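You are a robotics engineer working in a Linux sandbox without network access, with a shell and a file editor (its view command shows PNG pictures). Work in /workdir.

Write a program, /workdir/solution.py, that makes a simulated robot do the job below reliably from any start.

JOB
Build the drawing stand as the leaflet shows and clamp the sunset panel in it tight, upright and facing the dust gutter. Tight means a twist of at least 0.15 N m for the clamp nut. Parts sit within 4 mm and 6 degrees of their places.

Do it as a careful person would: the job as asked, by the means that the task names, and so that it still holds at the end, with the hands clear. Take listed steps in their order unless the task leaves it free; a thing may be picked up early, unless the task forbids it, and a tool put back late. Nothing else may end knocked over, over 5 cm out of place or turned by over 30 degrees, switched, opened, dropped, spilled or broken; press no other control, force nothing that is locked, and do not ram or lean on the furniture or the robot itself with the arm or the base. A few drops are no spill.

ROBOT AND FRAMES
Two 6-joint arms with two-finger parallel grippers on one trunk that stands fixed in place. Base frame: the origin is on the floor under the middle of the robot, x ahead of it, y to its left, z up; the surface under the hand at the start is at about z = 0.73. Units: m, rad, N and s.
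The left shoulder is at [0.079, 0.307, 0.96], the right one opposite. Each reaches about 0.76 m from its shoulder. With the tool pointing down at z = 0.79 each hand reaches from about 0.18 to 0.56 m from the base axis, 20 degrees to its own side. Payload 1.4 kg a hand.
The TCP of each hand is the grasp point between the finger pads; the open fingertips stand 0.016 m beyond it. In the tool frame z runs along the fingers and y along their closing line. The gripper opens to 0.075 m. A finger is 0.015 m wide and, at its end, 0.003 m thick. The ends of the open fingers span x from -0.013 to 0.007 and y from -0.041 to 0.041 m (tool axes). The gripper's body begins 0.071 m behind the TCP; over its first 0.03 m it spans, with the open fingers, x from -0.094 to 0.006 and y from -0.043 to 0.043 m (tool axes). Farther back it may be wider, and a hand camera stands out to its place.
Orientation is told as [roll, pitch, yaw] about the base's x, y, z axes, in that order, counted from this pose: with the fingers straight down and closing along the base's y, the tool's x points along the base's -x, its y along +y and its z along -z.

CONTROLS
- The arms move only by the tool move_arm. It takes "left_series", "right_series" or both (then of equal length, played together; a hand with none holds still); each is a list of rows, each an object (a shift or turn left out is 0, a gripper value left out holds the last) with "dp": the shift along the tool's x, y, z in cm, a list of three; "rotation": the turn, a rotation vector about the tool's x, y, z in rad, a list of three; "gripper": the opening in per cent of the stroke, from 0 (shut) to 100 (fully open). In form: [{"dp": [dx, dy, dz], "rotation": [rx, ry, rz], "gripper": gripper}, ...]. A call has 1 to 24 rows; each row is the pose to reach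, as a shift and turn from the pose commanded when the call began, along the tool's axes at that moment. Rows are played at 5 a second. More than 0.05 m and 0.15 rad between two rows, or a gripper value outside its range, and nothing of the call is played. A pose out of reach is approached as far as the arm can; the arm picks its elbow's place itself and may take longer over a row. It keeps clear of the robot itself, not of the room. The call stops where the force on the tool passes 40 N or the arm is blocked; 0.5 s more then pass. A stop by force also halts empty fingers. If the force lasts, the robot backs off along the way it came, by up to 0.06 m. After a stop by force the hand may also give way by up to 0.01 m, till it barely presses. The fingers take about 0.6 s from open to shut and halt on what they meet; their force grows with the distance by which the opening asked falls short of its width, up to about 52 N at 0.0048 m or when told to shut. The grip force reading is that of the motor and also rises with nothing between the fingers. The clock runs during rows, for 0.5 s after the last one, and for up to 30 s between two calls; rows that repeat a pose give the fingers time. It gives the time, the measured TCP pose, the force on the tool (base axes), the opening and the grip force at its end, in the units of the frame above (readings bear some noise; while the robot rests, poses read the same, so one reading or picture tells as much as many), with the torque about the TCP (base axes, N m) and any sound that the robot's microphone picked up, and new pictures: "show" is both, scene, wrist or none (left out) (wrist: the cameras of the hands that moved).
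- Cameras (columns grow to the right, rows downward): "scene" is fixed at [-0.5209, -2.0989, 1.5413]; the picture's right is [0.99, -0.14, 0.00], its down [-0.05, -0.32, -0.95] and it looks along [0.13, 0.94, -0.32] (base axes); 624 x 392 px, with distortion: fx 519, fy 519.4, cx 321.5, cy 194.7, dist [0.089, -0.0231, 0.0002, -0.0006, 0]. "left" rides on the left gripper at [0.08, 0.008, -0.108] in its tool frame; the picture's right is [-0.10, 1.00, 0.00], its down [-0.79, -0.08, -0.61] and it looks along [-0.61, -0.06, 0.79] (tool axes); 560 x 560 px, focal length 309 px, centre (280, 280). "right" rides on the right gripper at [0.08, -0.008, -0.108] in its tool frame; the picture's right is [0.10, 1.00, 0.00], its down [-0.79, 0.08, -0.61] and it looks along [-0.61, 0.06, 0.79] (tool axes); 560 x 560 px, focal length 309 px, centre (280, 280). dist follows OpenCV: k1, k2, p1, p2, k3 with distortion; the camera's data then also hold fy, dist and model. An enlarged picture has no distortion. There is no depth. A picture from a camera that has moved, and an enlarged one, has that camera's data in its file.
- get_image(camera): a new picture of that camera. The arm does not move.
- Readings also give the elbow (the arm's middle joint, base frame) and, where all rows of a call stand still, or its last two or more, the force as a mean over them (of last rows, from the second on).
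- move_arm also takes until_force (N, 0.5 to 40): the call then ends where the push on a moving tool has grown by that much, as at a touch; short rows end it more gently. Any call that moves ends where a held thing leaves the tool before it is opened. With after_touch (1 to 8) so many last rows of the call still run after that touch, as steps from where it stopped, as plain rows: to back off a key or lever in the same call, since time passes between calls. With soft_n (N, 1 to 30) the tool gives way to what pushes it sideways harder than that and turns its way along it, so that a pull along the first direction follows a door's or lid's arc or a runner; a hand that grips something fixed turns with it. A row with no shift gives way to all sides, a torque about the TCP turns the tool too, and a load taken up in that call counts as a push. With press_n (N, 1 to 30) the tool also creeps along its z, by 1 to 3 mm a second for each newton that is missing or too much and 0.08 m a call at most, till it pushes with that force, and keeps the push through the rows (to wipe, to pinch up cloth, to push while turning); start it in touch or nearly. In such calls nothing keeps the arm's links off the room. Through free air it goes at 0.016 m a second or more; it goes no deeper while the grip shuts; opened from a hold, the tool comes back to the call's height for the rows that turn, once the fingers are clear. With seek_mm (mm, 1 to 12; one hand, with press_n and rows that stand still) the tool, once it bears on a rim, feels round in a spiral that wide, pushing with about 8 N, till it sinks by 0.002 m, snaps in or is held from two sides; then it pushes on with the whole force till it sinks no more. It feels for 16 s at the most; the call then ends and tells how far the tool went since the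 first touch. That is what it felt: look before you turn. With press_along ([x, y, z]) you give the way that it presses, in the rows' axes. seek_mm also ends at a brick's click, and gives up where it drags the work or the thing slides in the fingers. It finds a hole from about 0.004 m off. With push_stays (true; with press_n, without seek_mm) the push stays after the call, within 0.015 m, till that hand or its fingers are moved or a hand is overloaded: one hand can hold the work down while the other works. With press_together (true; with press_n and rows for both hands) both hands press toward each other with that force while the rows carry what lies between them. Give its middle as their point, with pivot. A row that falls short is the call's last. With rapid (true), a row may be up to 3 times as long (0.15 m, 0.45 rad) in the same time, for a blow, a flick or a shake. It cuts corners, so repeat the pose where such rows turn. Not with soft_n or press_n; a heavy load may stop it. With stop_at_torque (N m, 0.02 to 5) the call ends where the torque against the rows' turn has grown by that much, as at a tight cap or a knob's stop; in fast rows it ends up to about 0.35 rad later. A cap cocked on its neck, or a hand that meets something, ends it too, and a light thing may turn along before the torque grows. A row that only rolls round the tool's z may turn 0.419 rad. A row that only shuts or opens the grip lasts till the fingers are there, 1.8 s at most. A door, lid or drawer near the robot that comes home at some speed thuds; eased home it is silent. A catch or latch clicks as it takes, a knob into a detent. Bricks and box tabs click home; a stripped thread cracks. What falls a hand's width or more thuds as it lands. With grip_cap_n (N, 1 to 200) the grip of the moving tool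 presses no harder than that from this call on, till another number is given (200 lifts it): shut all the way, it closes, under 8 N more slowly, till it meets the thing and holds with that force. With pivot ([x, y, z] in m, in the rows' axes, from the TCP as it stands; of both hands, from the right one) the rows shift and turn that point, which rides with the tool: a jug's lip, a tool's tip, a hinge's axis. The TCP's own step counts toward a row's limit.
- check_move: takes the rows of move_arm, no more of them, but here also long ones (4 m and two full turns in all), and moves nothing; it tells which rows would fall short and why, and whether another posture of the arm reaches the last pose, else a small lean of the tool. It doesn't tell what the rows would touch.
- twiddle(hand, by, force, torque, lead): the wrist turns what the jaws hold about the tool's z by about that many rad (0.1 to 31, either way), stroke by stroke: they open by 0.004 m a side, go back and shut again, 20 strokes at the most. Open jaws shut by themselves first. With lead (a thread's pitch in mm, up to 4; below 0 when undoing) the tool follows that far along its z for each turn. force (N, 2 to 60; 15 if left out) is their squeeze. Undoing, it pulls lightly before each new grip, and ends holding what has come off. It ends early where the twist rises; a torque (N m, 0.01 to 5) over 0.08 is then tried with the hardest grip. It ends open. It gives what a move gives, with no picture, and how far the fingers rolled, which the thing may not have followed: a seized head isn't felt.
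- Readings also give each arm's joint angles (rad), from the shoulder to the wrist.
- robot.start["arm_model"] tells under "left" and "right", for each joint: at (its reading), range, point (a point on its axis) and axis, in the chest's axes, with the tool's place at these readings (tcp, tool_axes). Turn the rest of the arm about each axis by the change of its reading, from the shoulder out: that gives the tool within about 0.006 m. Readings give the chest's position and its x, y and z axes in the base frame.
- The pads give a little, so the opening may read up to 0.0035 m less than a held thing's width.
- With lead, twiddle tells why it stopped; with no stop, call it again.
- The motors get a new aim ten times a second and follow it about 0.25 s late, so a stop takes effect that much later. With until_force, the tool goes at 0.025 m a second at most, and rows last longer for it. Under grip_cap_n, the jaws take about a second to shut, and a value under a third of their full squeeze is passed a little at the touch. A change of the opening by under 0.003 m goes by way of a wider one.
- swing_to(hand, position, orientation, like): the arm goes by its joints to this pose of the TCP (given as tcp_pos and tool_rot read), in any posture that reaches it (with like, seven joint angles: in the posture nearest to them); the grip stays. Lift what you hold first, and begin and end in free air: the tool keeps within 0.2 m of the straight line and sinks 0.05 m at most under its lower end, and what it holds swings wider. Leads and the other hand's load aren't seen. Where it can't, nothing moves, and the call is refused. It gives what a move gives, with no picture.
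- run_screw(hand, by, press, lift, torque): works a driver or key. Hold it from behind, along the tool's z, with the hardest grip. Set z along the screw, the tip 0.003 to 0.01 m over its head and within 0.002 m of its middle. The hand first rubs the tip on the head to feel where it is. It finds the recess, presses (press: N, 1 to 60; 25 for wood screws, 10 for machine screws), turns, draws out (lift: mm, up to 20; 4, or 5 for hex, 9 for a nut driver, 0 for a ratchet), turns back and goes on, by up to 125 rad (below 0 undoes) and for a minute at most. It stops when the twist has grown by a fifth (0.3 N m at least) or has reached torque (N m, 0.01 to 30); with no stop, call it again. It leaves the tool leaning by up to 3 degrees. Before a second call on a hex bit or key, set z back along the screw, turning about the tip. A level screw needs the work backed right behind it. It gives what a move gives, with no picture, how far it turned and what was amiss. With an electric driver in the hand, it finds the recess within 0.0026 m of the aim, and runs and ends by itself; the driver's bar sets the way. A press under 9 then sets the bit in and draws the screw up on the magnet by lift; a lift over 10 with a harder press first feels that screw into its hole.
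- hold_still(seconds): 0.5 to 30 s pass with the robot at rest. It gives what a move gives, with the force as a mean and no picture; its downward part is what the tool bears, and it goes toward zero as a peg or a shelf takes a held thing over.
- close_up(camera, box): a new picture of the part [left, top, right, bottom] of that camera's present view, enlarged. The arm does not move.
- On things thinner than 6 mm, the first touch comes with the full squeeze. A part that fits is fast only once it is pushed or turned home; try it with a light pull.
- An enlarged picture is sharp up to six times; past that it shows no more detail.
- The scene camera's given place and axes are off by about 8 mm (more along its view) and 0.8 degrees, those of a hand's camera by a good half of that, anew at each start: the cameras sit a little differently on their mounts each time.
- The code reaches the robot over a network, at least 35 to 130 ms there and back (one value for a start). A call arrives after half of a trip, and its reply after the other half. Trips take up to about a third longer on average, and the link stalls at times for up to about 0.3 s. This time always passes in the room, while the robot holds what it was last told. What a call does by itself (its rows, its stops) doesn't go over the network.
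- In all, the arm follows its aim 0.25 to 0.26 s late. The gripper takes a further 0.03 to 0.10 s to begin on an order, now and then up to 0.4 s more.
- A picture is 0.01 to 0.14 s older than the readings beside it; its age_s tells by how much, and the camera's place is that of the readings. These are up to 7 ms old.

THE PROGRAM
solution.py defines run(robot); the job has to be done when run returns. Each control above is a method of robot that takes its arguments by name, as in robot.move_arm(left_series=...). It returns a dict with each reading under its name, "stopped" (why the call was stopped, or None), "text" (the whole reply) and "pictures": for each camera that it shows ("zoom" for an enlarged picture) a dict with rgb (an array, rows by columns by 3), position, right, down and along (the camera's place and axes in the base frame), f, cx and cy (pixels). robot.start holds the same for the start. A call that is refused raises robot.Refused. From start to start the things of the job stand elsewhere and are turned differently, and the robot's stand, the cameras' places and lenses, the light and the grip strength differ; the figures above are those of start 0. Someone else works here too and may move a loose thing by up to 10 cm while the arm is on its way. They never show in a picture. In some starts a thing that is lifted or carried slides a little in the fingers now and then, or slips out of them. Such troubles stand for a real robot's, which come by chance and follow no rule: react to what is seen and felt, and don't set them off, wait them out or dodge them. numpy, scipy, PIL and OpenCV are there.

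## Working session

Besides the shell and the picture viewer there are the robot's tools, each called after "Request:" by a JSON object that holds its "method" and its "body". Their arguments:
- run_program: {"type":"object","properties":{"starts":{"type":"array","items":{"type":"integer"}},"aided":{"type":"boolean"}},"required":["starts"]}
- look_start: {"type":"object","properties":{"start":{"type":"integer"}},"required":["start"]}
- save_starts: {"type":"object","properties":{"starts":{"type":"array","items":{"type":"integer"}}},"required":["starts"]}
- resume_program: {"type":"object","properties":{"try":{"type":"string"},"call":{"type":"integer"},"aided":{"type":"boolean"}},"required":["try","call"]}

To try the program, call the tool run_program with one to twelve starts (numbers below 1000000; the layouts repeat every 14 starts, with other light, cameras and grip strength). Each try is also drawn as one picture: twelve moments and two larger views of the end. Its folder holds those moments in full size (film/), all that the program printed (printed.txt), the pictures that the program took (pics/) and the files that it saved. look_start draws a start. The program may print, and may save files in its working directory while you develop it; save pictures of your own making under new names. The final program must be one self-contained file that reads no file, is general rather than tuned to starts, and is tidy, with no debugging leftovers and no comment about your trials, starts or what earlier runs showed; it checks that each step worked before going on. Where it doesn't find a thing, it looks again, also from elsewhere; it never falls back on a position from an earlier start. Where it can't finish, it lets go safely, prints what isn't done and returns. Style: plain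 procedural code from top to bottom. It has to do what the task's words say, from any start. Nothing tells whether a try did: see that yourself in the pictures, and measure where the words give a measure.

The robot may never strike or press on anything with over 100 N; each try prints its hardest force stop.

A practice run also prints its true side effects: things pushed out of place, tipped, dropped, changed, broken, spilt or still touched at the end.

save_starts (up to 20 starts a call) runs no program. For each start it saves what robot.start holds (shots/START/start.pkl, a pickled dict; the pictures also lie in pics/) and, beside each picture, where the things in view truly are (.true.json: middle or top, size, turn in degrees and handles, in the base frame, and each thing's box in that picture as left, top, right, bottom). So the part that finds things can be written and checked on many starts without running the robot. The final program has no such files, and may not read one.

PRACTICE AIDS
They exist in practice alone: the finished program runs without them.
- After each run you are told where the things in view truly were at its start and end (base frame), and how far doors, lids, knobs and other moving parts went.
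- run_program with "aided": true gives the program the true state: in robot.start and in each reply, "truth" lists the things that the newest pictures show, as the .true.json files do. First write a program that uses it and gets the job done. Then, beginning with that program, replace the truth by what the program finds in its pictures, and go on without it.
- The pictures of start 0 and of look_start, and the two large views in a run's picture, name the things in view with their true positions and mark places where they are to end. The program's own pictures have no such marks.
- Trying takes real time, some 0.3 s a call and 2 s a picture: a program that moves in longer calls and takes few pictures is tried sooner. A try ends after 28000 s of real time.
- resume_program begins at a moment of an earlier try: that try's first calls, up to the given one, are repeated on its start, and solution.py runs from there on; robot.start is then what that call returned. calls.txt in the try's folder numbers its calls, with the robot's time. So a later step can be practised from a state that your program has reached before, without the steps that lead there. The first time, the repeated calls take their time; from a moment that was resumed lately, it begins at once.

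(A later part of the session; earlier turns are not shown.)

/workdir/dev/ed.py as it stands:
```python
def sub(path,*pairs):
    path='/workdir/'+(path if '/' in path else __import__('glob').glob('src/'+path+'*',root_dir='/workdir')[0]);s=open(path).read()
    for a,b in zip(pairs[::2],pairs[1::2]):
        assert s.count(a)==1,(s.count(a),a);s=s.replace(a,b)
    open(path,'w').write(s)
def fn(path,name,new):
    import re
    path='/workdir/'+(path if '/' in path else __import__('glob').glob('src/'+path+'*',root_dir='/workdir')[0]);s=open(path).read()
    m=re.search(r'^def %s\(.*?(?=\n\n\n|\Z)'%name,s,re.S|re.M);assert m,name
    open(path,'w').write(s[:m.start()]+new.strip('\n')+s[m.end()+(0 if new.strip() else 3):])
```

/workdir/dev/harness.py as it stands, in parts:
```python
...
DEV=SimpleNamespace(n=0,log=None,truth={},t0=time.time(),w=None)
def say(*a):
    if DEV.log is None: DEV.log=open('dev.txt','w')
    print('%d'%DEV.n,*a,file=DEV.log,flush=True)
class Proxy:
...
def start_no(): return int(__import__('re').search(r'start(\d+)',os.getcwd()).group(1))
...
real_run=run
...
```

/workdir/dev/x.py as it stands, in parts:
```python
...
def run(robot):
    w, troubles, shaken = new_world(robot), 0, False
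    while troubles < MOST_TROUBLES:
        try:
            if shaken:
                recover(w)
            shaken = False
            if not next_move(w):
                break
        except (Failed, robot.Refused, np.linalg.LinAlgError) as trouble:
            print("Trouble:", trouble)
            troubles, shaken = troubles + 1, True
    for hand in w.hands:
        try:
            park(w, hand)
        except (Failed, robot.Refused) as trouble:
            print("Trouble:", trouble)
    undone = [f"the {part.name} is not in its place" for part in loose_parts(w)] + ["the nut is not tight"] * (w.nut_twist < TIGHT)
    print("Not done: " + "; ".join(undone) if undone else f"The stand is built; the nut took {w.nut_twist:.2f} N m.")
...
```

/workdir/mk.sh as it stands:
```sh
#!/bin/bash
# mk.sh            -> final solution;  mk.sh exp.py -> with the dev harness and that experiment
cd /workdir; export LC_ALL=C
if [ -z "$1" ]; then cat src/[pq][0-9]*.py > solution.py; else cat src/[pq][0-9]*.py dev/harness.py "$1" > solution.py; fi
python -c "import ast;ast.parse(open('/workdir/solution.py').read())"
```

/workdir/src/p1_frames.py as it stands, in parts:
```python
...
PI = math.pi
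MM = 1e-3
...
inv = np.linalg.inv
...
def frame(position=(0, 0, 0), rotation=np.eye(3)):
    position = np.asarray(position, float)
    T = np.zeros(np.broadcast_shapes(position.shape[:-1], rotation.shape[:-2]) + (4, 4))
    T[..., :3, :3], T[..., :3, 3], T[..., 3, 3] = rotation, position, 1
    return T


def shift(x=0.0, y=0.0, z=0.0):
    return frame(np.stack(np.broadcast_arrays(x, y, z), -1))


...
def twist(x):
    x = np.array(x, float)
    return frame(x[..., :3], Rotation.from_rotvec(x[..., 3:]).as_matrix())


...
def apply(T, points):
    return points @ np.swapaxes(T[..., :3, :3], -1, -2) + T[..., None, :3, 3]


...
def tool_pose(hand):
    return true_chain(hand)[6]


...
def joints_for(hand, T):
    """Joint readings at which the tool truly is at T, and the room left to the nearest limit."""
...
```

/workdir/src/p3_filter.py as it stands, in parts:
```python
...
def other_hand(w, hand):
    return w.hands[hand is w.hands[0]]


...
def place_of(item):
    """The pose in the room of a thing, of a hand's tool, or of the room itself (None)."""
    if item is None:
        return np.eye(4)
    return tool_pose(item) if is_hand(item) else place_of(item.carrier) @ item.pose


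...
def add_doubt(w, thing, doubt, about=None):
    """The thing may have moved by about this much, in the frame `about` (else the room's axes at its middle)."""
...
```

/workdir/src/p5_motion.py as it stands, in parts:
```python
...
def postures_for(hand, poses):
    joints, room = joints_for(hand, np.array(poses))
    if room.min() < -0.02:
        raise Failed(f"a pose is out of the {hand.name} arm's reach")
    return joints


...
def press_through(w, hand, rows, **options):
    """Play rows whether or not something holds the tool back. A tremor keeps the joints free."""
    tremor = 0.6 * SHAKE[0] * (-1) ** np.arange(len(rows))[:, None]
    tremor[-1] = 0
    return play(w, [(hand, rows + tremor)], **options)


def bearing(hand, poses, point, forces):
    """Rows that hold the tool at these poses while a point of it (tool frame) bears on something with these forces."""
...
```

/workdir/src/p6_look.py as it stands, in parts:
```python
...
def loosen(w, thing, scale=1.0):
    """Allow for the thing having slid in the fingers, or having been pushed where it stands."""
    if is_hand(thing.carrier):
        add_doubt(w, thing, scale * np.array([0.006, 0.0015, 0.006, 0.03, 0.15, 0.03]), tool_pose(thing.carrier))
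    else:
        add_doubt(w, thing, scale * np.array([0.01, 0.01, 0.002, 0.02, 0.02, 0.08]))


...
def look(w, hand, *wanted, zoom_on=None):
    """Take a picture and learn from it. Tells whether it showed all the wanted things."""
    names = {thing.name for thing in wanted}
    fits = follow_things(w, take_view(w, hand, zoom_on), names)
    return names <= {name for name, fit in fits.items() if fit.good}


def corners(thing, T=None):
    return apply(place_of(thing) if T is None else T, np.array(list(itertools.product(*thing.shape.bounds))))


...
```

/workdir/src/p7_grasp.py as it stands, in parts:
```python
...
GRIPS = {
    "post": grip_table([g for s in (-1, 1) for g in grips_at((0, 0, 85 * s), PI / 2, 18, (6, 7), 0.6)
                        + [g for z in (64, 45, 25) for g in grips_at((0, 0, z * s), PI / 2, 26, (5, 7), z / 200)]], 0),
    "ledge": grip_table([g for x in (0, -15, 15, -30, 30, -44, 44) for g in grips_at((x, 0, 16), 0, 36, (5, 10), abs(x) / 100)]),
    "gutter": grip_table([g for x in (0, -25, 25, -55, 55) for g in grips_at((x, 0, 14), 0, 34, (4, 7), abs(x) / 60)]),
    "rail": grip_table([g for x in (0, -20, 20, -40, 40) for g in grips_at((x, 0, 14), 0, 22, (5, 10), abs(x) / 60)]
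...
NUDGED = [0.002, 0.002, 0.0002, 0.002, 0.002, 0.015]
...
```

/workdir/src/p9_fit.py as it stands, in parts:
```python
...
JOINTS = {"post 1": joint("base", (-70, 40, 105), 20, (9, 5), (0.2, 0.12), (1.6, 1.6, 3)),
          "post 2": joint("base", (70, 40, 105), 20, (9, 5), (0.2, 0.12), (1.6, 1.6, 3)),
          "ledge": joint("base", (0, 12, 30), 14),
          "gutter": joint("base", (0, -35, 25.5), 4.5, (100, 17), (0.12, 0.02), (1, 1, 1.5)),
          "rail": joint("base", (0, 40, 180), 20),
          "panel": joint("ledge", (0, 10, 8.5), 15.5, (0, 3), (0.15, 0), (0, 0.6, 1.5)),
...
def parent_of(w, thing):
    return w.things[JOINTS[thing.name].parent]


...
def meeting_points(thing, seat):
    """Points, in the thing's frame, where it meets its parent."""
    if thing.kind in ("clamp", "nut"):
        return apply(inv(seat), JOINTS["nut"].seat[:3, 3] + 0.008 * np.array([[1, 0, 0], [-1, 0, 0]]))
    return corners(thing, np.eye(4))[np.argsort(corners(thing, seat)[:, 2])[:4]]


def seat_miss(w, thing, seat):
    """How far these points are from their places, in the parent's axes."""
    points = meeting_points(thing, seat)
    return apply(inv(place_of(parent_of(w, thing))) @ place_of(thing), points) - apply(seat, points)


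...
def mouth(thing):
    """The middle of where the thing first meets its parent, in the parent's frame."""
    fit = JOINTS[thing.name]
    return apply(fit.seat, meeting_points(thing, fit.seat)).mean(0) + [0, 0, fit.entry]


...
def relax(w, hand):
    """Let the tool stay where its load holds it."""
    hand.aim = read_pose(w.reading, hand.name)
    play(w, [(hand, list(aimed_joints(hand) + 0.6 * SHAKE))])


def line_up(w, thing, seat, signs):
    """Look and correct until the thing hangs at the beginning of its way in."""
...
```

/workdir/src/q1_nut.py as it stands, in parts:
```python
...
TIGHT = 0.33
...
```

```bash
cd /workdir && for r in 019_start4 020_start4 021_start4 022_start4 023_start4; do echo == $r; grep -v " mv\|LOOK\|CHECKP\|slide\|FIND" runs/$r/dev.txt | sed 's/  */ /g' | cut -c1-150 | head -40; done
```

```text
== 019_start4
158 still dq [ -1.2 -5.99 -3.93 -15.08 -14.04 -10.97] tau [ 0.04 -1.43 -1.46 -0.38 -0.23 -0.12] miss [ 0.3 0.48 20.37]
159 shake1 dq [ -1.22 -2.35 -2.74 -25.83 -14.56 -9.64] tau [-0.29 0.01 0.34 0.15 -0.22 -0.06] miss [-1.07 2.24 20.62]
160 shake2 dq [ -4.94 -3.99 1.07 -33.33 -9.47 -14.02] tau [ 0.18 -0.08 -0.04 -0.03 0.01 -0.04] miss [-0.91 3. 20.63]
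161 shake3 dq [ -6.75 -5.67 -0.41 -27.18 -8.6 -7.68] tau [-0.09 0.05 -0.12 -0.12 -0.04 -0.02] miss [-1.21 2.28 20.55]
164 j0 1 dq [-0.18 -1.39 1.75 -1.75 3.23 0.28] tau [-0.14 0.39 0.73 0.36 -0.02 -0. ] miss [-2.05 1.17 60.15]
165 j0 -1 dq [-0.35 -1.89 2.55 -3.63 1.39 -2.52] tau [-0.33 0.43 0.8 0.38 -0.13 -0.1 ] miss [-1.24 1.64 60.35]
166 j1 1 dq [-5.56 -1. 1.09 -1.59 3.98 -2.32] tau [0.05 0.37 0.38 0.1 0.07 0.05] miss [-0.19 1.84 60.21]
167 j1 -1 dq [-4.93 -6.17 3.89 -2.78 6.53 0. ] tau [-0.25 0.29 0.52 0.26 -0.11 -0.07] miss [-1.48 1.59 60.69]
168 j2 1 dq [-6.75 -0.29 1.84 -1.66 6.66 -1.66] tau [0.36 0.25 0.36 0.14 0.22 0.07] miss [-0.38 1.38 59.54]
169 j2 -1 dq [-1.03 -1.78 0.52 -3.04 1.34 -0.68] tau [-0.13 -0.31 -0.47 -0.19 -0.11 -0.04] miss [-1.73 2.12 60.97]
170 j3 1 dq [-6.39 -1.52 0.59 5.92 9.24 -1.28] tau [ 0.34 -0.03 -0.52 -0.32 0.22 0.08] miss [-0.22 -0.37 58.95]
171 j3 -1 dq [ -4.16 -6.68 5.54 -13.37 9.09 -1.62] tau [ 0.23 0.16 -0.06 -0.08 0.17 0.03] miss [-3.63 3.48 61.84]
172 j4 1 dq [-4.09 -1.37 0.67 -3.87 11.83 -0.66] tau [0.02 0.31 0.46 0.19 0.06 0.01] miss [-3.39 1.6 60.44]
173 j4 -1 dq [-6.92 1.05 -1.22 -1.29 3.65 -1.04] tau [-0.08 0.14 0.53 0.3 -0.06 -0.01] miss [-0.28 2.28 60.35]
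174 j5 1 dq [-5.95 0.09 1.59 -2.22 6.51 5.17] tau [ 0.29 -0.01 -0.18 -0.12 0.17 0.08] miss [-2.05 1.35 59.52]
175 j5 -1 dq [-2.36 0.54 1.85 -2.68 1.46 -7.82] tau [0.52 0.6 0.62 0.23 0.32 0.04] miss [ 0.5 1.33 59.51]
== 020_start4
160 free dq [ 0.27 -1.26 1.13 -0.5 -1.08 1.05] tau [-0.14 0.01 -0.09 -0.05 -0.05 0.03] F [0.1, -0.4, -0.2]
162 [0, 0, -0.04] dq [-0.24 0.15 -0.32 0.25 0.12 -0.23] tau [-0.85 -2.78 0.12 0.32 0.09 0.03] F [-6.7, 1.6, 11.8]
164 [0, 0, -0.05] dq [-0.03 0.32 -0.63 0.32 0.01 -0.03] tau [-1.03 -3.08 -0.52 0. 0.03 0.05] F [-5.7, 0.5, 11.8]
166 [0.008, 0, -0.05] dq [-0.54 0.73 -0.93 1.14 1.24 -2.41] tau [-1.07 -3.32 -1.25 -0.36 -0.01 -0.01] F [-4.2, -0.7, 11.4]
168 [-0.008, 0, -0.05] dq [ 0.26 -0.41 1.88 -3.68 -1.26 1.07] tau [-1.42 -3.17 -1.11 -0.32 -0.1 -0.02] F [-5.0, -1.3, 11.0]
170 [0, 0.012, -0.05] dq [-0.09 0.75 -0.94 0.99 1.03 -1.99] tau [-1. -3.28 -0.36 0.09 0.11 0.01] F [-6.5, 1.0, 12.9]
172 [0, -0.012, -0.05] dq [ 0.5 -0.01 0.06 -0.63 -0.96 -0.94] tau [-1.47 -3.1 -0.57 -0.01 -0.03 0.04] F [-6.4, -0.5, 11.8]
176 free dq [-0.16 0.16 0.45 -0.65 0.09 -0.14] tau [-0.05 -0.15 -0.17 -0.06 -0.03 -0.03] F [0.1, -0.3, 0.4]
178 [0, 0, -0.04] dq [ 0.54 0.3 -0.84 1.18 -1.41 2.21] tau [ 0.33 -2.73 -0.45 -0.05 -0.13 -0.03] F [-2.8, 3.2, 10.8]
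180 [0, 0, -0.05] dq [-0.79 -0.13 0.62 -1.55 2.27 -0.94] tau [ 0.6 -3.51 -0.59 -0.11 -0.11 -0.07] F [-3.5, 4.4, 13.7]
182 [0.008, 0, -0.05] dq [ 0.55 -0.16 2.34 -4.91 0.9 -1.96] tau [ 0.49 -2.74 -0.16 0.1 -0.08 -0.11] F [-3.5, 3.9, 11.4]
184 [-0.008, 0, -0.05] dq [-0.72 -0.18 0.89 -2.26 3.34 -2.63] tau [ 0.27 -2.74 -0.15 0.07 -0.14 -0.07] F [-3.9, 3.5, 11.3]
186 [0, 0.012, -0.05] dq [-0.32 0.42 0.14 -1.07 1.09 -0.41] tau [ 0.54 -2.89 0.3 0.26 -0.15 -0.12] F [-5.0, 5.1, 12.8]
188 [0, -0.012, -0.05] dq [ 0.45 0.48 -0.19 -0.17 -0.25 0.39] tau [ 0.47 -2.74 -0.37 -0.04 -0.06 -0.03] F [-2.9, 3.6, 11.0]
189 0 [-173.97 -0.31] -0.10271479251036576
189 1 [-1131.66 -2.49] -0.5357163646841158
189 2 [37.89 -0.39] 0.09150806713032791
189 3 [ 0.86 -0.01] 0.008226677592185979
189 4 [-7.86 -0.04] -0.13366025678645468
189 5 [ 9.53 -0.02] 0.2541116027968942
== 021_start4
160 free dq [-0.04 -0.85 0.18 2.11 0.46 -0.48] tau [ 0.02 -0. -0.19 -0.1 0.02 0.02] F [0.6, -0.3, -0.3]
162 [0, 0, -0.021] dq [ 1.16 -0.62 1.92 -3.1 -0.87 0.28] tau [ 0.06 0.15 0.05 -0. 0.01 0. ] F [0.2, 0.1, -0.6]
164 [0, 0, -0.023] dq [-1.25 -0.55 -0.23 0.36 0.96 -0.53] tau [-0.14 -0.41 -0.25 -0.09 -0.02 -0.02] F [-0.3, -0.3, 1.3]
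166 [0, 0, -0.025] dq [-0.73 -4.95 3.26 -2.4 8.14 3.86] tau [-0.7 -2.09 0.35 0.37 0.08 0.09] F [-5.7, 1.6, 9.7]
168 [0.004, 0, -0.025] dq [-2.62 -8.46 -2.12 23.83 0.65 5.3 ] tau [-1.6 -4.05 -1.06 -0.13 -0.21 -0. ] F [-6.8, -0.7, 15.4]
170 [-0.004, 0, -0.025] dq [ -3.34 -0.89 0.53 -13.94 14.99 -1.16] tau [ 0.13 -1.38 -0.88 -0.36 0.22 0.02] F [0.3, 0.2, 4.2]
172 [0, 0.006, -0.025] dq [ -2.65 -3.72 -4.3 -0.26 -10.49 -3.32] tau [-0.85 -1.46 0.05 0.12 -0.23 -0.05] F [-4.2, 0.0, 6.3]
174 [0, -0.006, -0.025] dq [ 0.23 -7.08 1.9 16.13 23.14 13.79] tau [-0.02 -2.48 -0.46 0.05 0.34 0.12] F [-2.8, 2.0, 9.9]
178 free dq [-0.2 -0.31 -0.7 -0.43 1.08 -1.33] tau [-0.24 0.38 0.48 0.22 -0.09 -0.01] F [-0.9, -0.1, -0.8]
180 [0, 0, -0.021] dq [ 2.4 1.66 0.53 -1.51 -2.02 1.76] tau [0.14 0.01 0.04 0.01 0.07 0.02] F [0.1, 0.4, 0.0]
182 [0, 0, -0.023] dq [-1.41 -0.63 -2.62 8.19 1.38 -1.62] tau [ 0.05 -1.14 -0.04 0.04 -0.07 -0.02] F [-1.7, 1.4, 4.9]
184 [0, 0, -0.025] dq [ 1.17 -7.14 0.37 9.13 -5.51 -1.94] tau [ 0.67 -3.68 -0.84 -0.25 -0.02 -0.03] F [-2.9, 4.4, 14.5]
186 [0.004, 0, -0.025] dq [ 2.34 -9.18 1.84 19.9 -15.2 -7.87] tau [ 0.18 -3.1 0.62 0.47 -0.29 -0.17] F [-6.6, 5.2, 14.7]
188 [-0.004, 0, -0.025] dq [ 1.49 -3.15 0.07 -8.27 1.71 4.14] tau [ 0.56 -1.55 -0.31 -0.13 0.17 0.04] F [-1.0, 2.6, 6.1]
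190 [0, 0.006, -0.025] dq [ 0.26 -2.94 -0.61 -5.5 -13.2 -3.37] tau [-0.41 -1.15 -0.47 -0.19 -0.3 -0.1 ] F [-1.3, -0.6, 4.1]
192 [0, -0.006, -0.025] dq [ 5.17 -11.77 -2.01 34.74 13.76 6.13] tau [ 1.47 -5.36 0.13 0.38 0.24 0. ] F [-7.0, 10.2, 23.6]
193 0 [232.1 -0.07] 0.7449559653573152
193 1 [403.69 -0.18] 0.9465448084149098
193 2 [39.79 -0.17] 0.15949137833080654
193 3 [ 8.77 -0.02] 0.48025010940275276
193 4 [16.73 -0.02] 0.8902710017839944
193 5 [11.39 -0.01] 0.8360102121308856
== 022_start4
162 (0, 0) [ 0.2 0.1 23.3] [ 1.7 0. 19. ] [-2.0, -1.7, 4.3] 
167 (1.2, 0) [ 1.5 0.3 23.1] [ 0.5 1.6 20.1] [-0.1, 0.3, 4.6] 
173 (-1.2, 0) [-1.2 0.5 23.2] [ 0.2 2.4 20.4] [-0.4, -0.4, 1.2] 
178 (0, 1.2) [-0.4 1.4 23.5] [-0.6 3.1 20.2] [-1.9, -1.2, 3.7] 
183 (0, -1.2) [-0.5 -1. 23.5] [ 1.1 1.2 19.8] [-1.3, 0.8, 5.1] 
188 (0, 0) [ 0.1 -0.6 22.8] [-0. 1.8 19.9] [-0.4, -1.1, 1.0] 
193 (1.2, 1.2) [ 0.6 1.5 23.3] [ 3.3 -0.2 18. ] [0.5, 0.7, -0.8] 
198 (-1.2, -1.2) [-1.2 -1.7 22.9] [-0.7 0.8 19.8] [-0.9, -0.5, 3.0] 
== 023_start4
164 1 1 [-3.1 -3.3 23.6] [-1.2 -5.8 19.5] [ 8.1 0.1 18.5] [ 8.1 0.4 16.4] [ 5. -1. 13.] [0.0, -0.6, 1.5] IN
165 relaxed [ 4.9 -1.2 13.1]
167 unreachable 1 -1
175 -1 1 [ 3.2 -3.4 24.5] [ 4.4 -2.9 20.7] [-1.5 2.7 20.4] [-1.5 4.8 19.1] [ 1.2 2.9 16.5] [0.8, -1.4, 1.2] IN
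176 relaxed [ 1.2 2.5 15.7]
184 -1 -1 [ 2. 2.1 23.7] [ 3.1 2.8 20.2] [ 2.6 1.7 18.8] [ 4.8 -3.5 14.7] [ 6.8 -2.9 14.5] [-1.5, 2.4, -2.6] IN
185 relaxed [ 6.8 -2.5 14. ]
194 1 1 [-3.4 -3.5 23.6] [-1.8 -3.6 20.5] [ 4.4 2.8 20.1] [ 5.3 4.9 19.7] [ 1.8 3.8 16.6] [0.4, -0.7, 0.1] IN
195 relaxed [ 1.5 3.4 16.8]
197 unreachable 1 -1
206 -1 1 [ 3.7 -2.2 24.5] [ 2.6 -4.1 20.9] [-2.1 1.2 20.5] [-2.9 4.3 19.2] [ 0.2 3.6 17. ] [1.7, 1.6, 1.6] IN
207 relaxed [ 0. 3.4 15.7]
215 -1 -1 [ 3.4 2.2 23.2] [ 2.9 3.7 21.1] [ 1.8 1.9 19.3] [ 3.6 -4.7 14.5] [ 6.7 -3.1 13.6] [-0.3, 3.3, 0.7] IN
216 relaxed [ 6.6 -3. 13.4]
```

```bash
cd /workdir && cat > dev/e2.py <<'EOF'
def prof(knots,vals): return np.interp(range(24),knots,vals)
def strat(name,sx,sy):
    z=np.zeros(24);k=np.arange(24)
    S=SimpleNamespace(x=z,y=z,rx=z,ry=z,fx=z,fy=z,piv=[0,0],h=prof([0,5,19,23],[2.5,-.5,-1.5,-4]),fz=prof([0,2,7,23],[0,0,2,2]))
    if name=='hard': S.fz=prof([0,2,14,19,23],[0,0,8,8,2])
    if name=='scrub': S.fx=2.2*sx*np.sin((k-4)*2*PI/8)*(k>=4)*(k<=20)
    if name in('xcorner','both','lean'):
        K=[0,4,9,11,19,23];t=prof(K,[1,1,1,1,0,0]);ins=prof(K,[1,1,0,0,0,0]);p=prof(K,[0,0,.8,1,1,0])
        S.piv=[9*sx,0];S.x=-3.5*sx*ins;S.ry=.12*sx*t;S.fx=1.8*sx*p;S.h=prof(K,[2.5,-1,-1.5,-1.5,-2.5,-4.5]);S.fz=prof(K,[0,1,2,2,2.5,2.5])
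    if name=='both': S.piv=[9*sx,5*sy];S.y=-1*sy*ins;S.rx=-.2*sy*t;S.fy=1.6*sy*p;S.h=S.h-prof(K,[0,.8,.8,.8,.3,0])
    return S
CUR=SimpleNamespace(S=strat('plain',1,1),d=np.zeros(2))
def way_in(w,thing,seat,signs):
    S=CUR.S;fit,parent=JOINTS[thing.name],place_of(parent_of(w,thing));pivot=frame(mouth(thing)+np.array([*S.piv,0])*MM)
    steps=twist(np.c_[(S.x+CUR.d[0])*MM,(S.y+CUR.d[1])*MM,S.h*MM,S.rx,S.ry,0*S.h])
    tools=parent@pivot@steps@inv(pivot)@shift(z=fit.entry)@seat@inv(thing.pose)
    return tools,(inv(tools[-1])@parent@pivot)[:3,3],np.c_[S.fx,S.fy,-S.fz]@parent[:3,:3].T
def put_into_seat(w,thing,seat):
    hand=thing.carrier;rng=np.random.default_rng(start_no()+DEV.n)
    f=lambda:seat_miss(w,thing,seat).mean(0)*1e3
    while time.time()-DEV.t0<1900:
        CUR.k=getattr(CUR,'k',0)+1
        name=['plain','hard','scrub','xcorner','both'][CUR.k%5];sx=rng.choice([-1,1])
        CUR.S=strat(name,sx,1);CUR.d=rng.uniform(-1,1,2)*[1.6,1.6]
        if joints_for(hand,way_in(w,thing,seat,0)[0])[1].min()<0.01: continue
        line_up(w,thing,seat,0)
        pts=apply(thing.pose,meeting_points(thing,seat))
        e=(apply(tool_pose(hand),pts)-apply(way_in(w,thing,seat,0)[0][0],pts)).mean(0)@place_of(w.things['base'])[:3,:3]*1e3
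        try: rows=bearing(hand,*way_in(w,thing,seat,0))
        except Failed: continue
        press_through(w,hand,rows);a=f();F=np.array(w.reading[hand.name+'_force'])
        loosen(w,thing,.15);add_doubt(w,w.things['base'],.3*np.array(NUDGED))
        around=apply(place_of(w.things['base']),mouth(thing)+.06*np.r_[np.eye(3),-np.eye(3)])
        look(w,other_hand(w,hand),thing,w.things['base'],zoom_on=np.r_[corners(thing),around])
        say('TRIAL',name,sx,*np.round(np.r_[CUR.d+e[:2],e[2],a,f(),F[2]],1))
        relax(w,hand)
        rise=max(.02-seat_miss(w,thing,seat)[:,2].min(),0)+.004
        press_through(w,hand,postures_for(hand,shift(z=np.linspace(0,rise,6))@tool_pose(hand)))
    raise KeyboardInterrupt
def experiment(robot):
    g=GRIPS['post'];tenon=g.widths<.02;s=start_no();_c=cost_to_put
    side={4:-1,18:-1,0:1,11:1}[s];want=s in(18,11)
    def c(w,hand,thing,T,chosen,height):
        r=_c(w,hand,thing,T,chosen,height)
        if thing.kind=='post' and abs(T[2,2])>.9: r=r+np.where((tenon[chosen]==want)&(hand.side==side),0,8)
        return r
    globals()['cost_to_put']=c
    try: real_run(Proxy(robot))
    except KeyboardInterrupt: pass
EOF
cd dev && python - <<'EOF'
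from ed import *
sub('q2','["the nut is not tight"] * (w.nut_twist < TIGHT)','["the nut is not tight"] * int(w.nut_twist < TIGHT)')
EOF
cd .. && ./mk.sh dev/e2.py && echo ok
```

```text
ok
```

Request:
{"method": "run_program", "body": {"starts": [4,18,0,11]}}

```text
start 4: the program ran to its end; ended at 1503 s after 790 calls; force stops 0; side effects: te post1 is still touched; picture: runs/032_start4/film.png
truly, at the start (base frame, m): stand base middle [0.354, 0.014, 0.76], turned -39.0 degrees; stand post middle [0.417, -0.238, 0.748], turned -178.0 degrees; stand post middle [0.473, -0.236, 0.748], turned -178.0 degrees; head rail middle [0.645, -0.397, 0.759], turned -38.0 degrees; grooved ledge middle [0.352, 0.265, 0.75], turned -50.0 degrees; dust gutter middle [0.474, 0.275, 0.749], turned -88.0 degrees; sunset panel middle [0.607, -0.18, 0.829], turned -88.0 degrees; panel clamp middle [0.552, 0.324, 0.75], turned 161.0 degrees; clamp nut middle [0.621, -0.024, 0.746], turned -118.0 degrees; slotted block middle [0.605, -0.18, 0.753], turned -88.0 degrees; drawing board middle [0.621, 0.021, 0.734], turned -88.0 degrees; drawing stand leaflet middle [0.75, 0.146, 0.872], turned -88.0 degrees
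truly, at the end (base frame, m): stand base middle [0.313, -0.096, 0.752], turned -87.0 degrees; stand post middle [0.417, -0.238, 0.748], turned -178.0 degrees; stand post middle [0.348, -0.026, 0.855], turned -87.0 degrees; head rail middle [0.645, -0.397, 0.759], turned -38.0 degrees; grooved ledge middle [0.352, 0.265, 0.75], turned -50.0 degrees; dust gutter middle [0.474, 0.275, 0.749], turned -88.0 degrees; sunset panel middle [0.607, -0.18, 0.829], turned -88.0 degrees; panel clamp middle [0.552, 0.324, 0.75], turned 161.0 degrees; clamp nut middle [0.621, -0.024, 0.746], turned -118.0 degrees; drawing board middle [0.621, 0.021, 0.734], turned -88.0 degrees; slotted block middle [0.605, -0.18, 0.753], turned -88.0 degrees; drawing stand leaflet middle [0.75, 0.146, 0.872], turned -88.0 degrees; jumbo pastel middle [0.4, 0.112, 0.43], turned -90.0 degrees; jumbo pastel middle [0.4, 0.03, 0.43], turned -94.0 degrees; rammer middle [0.502, 0.483, 0.756], turned -90.0 degrees; press nut middle [0.435, 0.5, 0.737], turned -90.0 degrees

start 18: the program ran to its end; ended at 1517 s after 837 calls; force stops 0; side effects: te post1 is still touched; picture: runs/032_start18/film.png
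truly, at the start (base frame, m): stand base middle [0.354, 0.014, 0.76], turned -39.0 degrees; stand post middle [0.417, -0.238, 0.748], turned -178.0 degrees; stand post middle [0.473, -0.236, 0.748], turned -178.0 degrees; head rail middle [0.645, -0.397, 0.759], turned -38.0 degrees; grooved ledge middle [0.352, 0.265, 0.75], turned -50.0 degrees; dust gutter middle [0.474, 0.275, 0.749], turned -88.0 degrees; sunset panel middle [0.607, -0.18, 0.829], turned -88.0 degrees; panel clamp middle [0.552, 0.324, 0.75], turned 161.0 degrees; clamp nut middle [0.621, -0.024, 0.746], turned -118.0 degrees; slotted block middle [0.605, -0.18, 0.753], turned -88.0 degrees; drawing board middle [0.621, 0.021, 0.734], turned -88.0 degrees
truly, at the end (base frame, m): stand base middle [0.312, -0.099, 0.752], turned -89.0 degrees; stand post middle [0.417, -0.238, 0.748], turned -178.0 degrees; stand post middle [0.35, -0.027, 0.858], turned 92.0 degrees; head rail middle [0.645, -0.397, 0.759], turned -38.0 degrees; grooved ledge middle [0.352, 0.265, 0.75], turned -50.0 degrees; dust gutter middle [0.474, 0.275, 0.749], turned -88.0 degrees; sunset panel middle [0.607, -0.18, 0.829], turned -88.0 degrees; panel clamp middle [0.552, 0.324, 0.75], turned 161.0 degrees; clamp nut middle [0.621, -0.024, 0.746], turned -118.0 degrees; drawing board middle [0.621, 0.021, 0.734], turned -88.0 degrees; slotted block middle [0.605, -0.18, 0.753], turned -88.0 degrees; drawing stand leaflet middle [0.75, 0.146, 0.872], turned -88.0 degrees; rammer middle [0.502, 0.483, 0.756], turned -90.0 degrees; press nut middle [0.435, 0.5, 0.737], turned -90.0 degrees
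Trouble: the post 1 slipped out of the fingers

start 0: the program ran to its end; ended at 177 s after 88 calls; force stops 0; side effects: te post1 is still touched; te post1 does not stay where it was left; picture: runs/032_start0/film.png
truly, at the start (base frame, m): stand base middle [0.411, 0.019, 0.759], turned -160.0 degrees; stand post middle [0.467, -0.275, 0.748], turned -180.0 degrees; stand post middle [0.523, -0.275, 0.748], turned -180.0 degrees; head rail middle [0.579, -0.275, 0.762], turned -90.0 degrees; grooved ledge middle [0.409, 0.205, 0.749], turned -175.0 degrees; dust gutter middle [0.545, 0.235, 0.749], turned -90.0 degrees; sunset panel middle [0.659, -0.225, 0.829], turned -90.0 degrees; panel clamp middle [0.672, 0.112, 0.75], turned 14.0 degrees; clamp nut middle [0.592, -0.465, 0.737], turned 171.0 degrees; press nut middle [0.485, 0.4, 0.737], turned -90.0 degrees; press nut middle [0.485, 0.47, 0.737], turned -90.0 degrees; rammer middle [0.552, 0.435, 0.756], turned -90.0 degrees; rammer middle [0.552, 0.383, 0.756], turned -90.0 degrees; rammer middle [0.552, 0.487, 0.756], turned -90.0 degrees; rammer holder middle [0.575, 0.435, 0.74], turned -90.0 degrees; rammer middle [0.598, 0.409, 0.756], turned -90.0 degrees
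truly, at the end (base frame, m): stand base middle [0.317, -0.102, 0.752], turned -91.0 degrees; stand post middle [0.467, -0.275, 0.748], turned 180.0 degrees; stand post middle [0.358, -0.034, 0.855], turned -90.0 degrees; head rail middle [0.579, -0.275, 0.762], turned -90.0 degrees; grooved ledge middle [0.409, 0.205, 0.749], turned -175.0 degrees; dust gutter middle [0.545, 0.235, 0.749], turned -90.0 degrees; sunset panel middle [0.659, -0.225, 0.829], turned -90.0 degrees; panel clamp middle [0.672, 0.112, 0.75], turned 14.0 degrees; clamp nut middle [0.592, -0.465, 0.737], turned 171.0 degrees; drawing board middle [0.682, -0.025, 0.734], turned -90.0 degrees; rammer middle [0.552, 0.383, 0.756], turned -90.0 degrees; press nut middle [0.485, 0.4, 0.737], turned -90.0 degrees; slotted block middle [0.657, -0.225, 0.753], turned -90.0 degrees; drawing stand leaflet middle [0.816, 0.095, 0.872], turned -90.0 degrees; rammer middle [0.598, 0.409, 0.756], turned -90.0 degrees; rammer middle [0.552, 0.435, 0.756], turned -90.0 degrees

start 11: the program ran to its end; ended at 707 s after 289 calls; force stops 0; side effects: none; picture: runs/032_start11/film.png
truly, at the start (base frame, m): stand base middle [0.433, 0.035, 0.761], turned 179.0 degrees; stand post middle [0.417, -0.275, 0.748], turned -180.0 degrees; stand post middle [0.473, -0.275, 0.748], turned -180.0 degrees; head rail middle [0.529, -0.275, 0.762], turned -90.0 degrees; grooved ledge middle [0.34, 0.257, 0.748], turned 0.0 degrees; dust gutter middle [0.559, 0.247, 0.749], turned 105.0 degrees; sunset panel middle [0.609, -0.225, 0.829], turned -90.0 degrees; panel clamp middle [0.328, 0.158, 0.741], turned 40.0 degrees; clamp nut middle [0.512, -0.494, 0.737], turned 98.0 degrees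; slotted block middle [0.607, -0.225, 0.753], turned -90.0 degrees
truly, at the end (base frame, m): stand base middle [0.26, -0.133, 0.752], turned -98.0 degrees; stand post middle [0.417, -0.275, 0.748], turned -180.0 degrees; stand post middle [0.473, -0.275, 0.748], turned -180.0 degrees; head rail middle [0.529, -0.275, 0.762], turned -90.0 degrees; grooved ledge middle [0.34, 0.257, 0.748], turned 0.0 degrees; dust gutter middle [0.559, 0.247, 0.749], turned 105.0 degrees; sunset panel middle [0.609, -0.225, 0.829], turned -90.0 degrees; panel clamp middle [0.328, 0.158, 0.741], turned 40.0 degrees; clamp nut middle [0.512, -0.494, 0.737], turned 98.0 degrees; press nut middle [0.435, 0.4, 0.737], turned -90.0 degrees; press nut middle [0.435, 0.47, 0.737], turned -90.0 degrees; rammer middle [0.502, 0.383, 0.756], turned -90.0 degrees; rammer middle [0.502, 0.435, 0.756], turned -90.0 degrees; rammer middle [0.502, 0.487, 0.756], turned -90.0 degrees; rammer middle [0.548, 0.409, 0.756], turned -90.0 degrees; rammer holder middle [0.525, 0.435, 0.74], turned -90.0 degrees
Trouble: the base is not where it was
Trouble: the hands cannot bring the base to the building site
Trouble: the hands cannot bring the base to the building site
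Trouble: the hands cannot bring the base to the building site
Trouble: the hands cannot bring the base to the building site
Trouble: the hands cannot bring the base to the building site
Trouble: the hands cannot bring the base to the building site
Trouble: the hands cannot bring the base to the building site
Trouble: the hands cannot bring the base to the building site
Trouble: the hands cannot bring the base to the building site
Not done: the post 1 is not in its place; the post 2 is not in its place; the ledge is not in its place; the gutter is not in its place; the rail is not in its place; the panel is not in its place; the clamp is not in its place; the nut is not in its place; the nut is not tight
```

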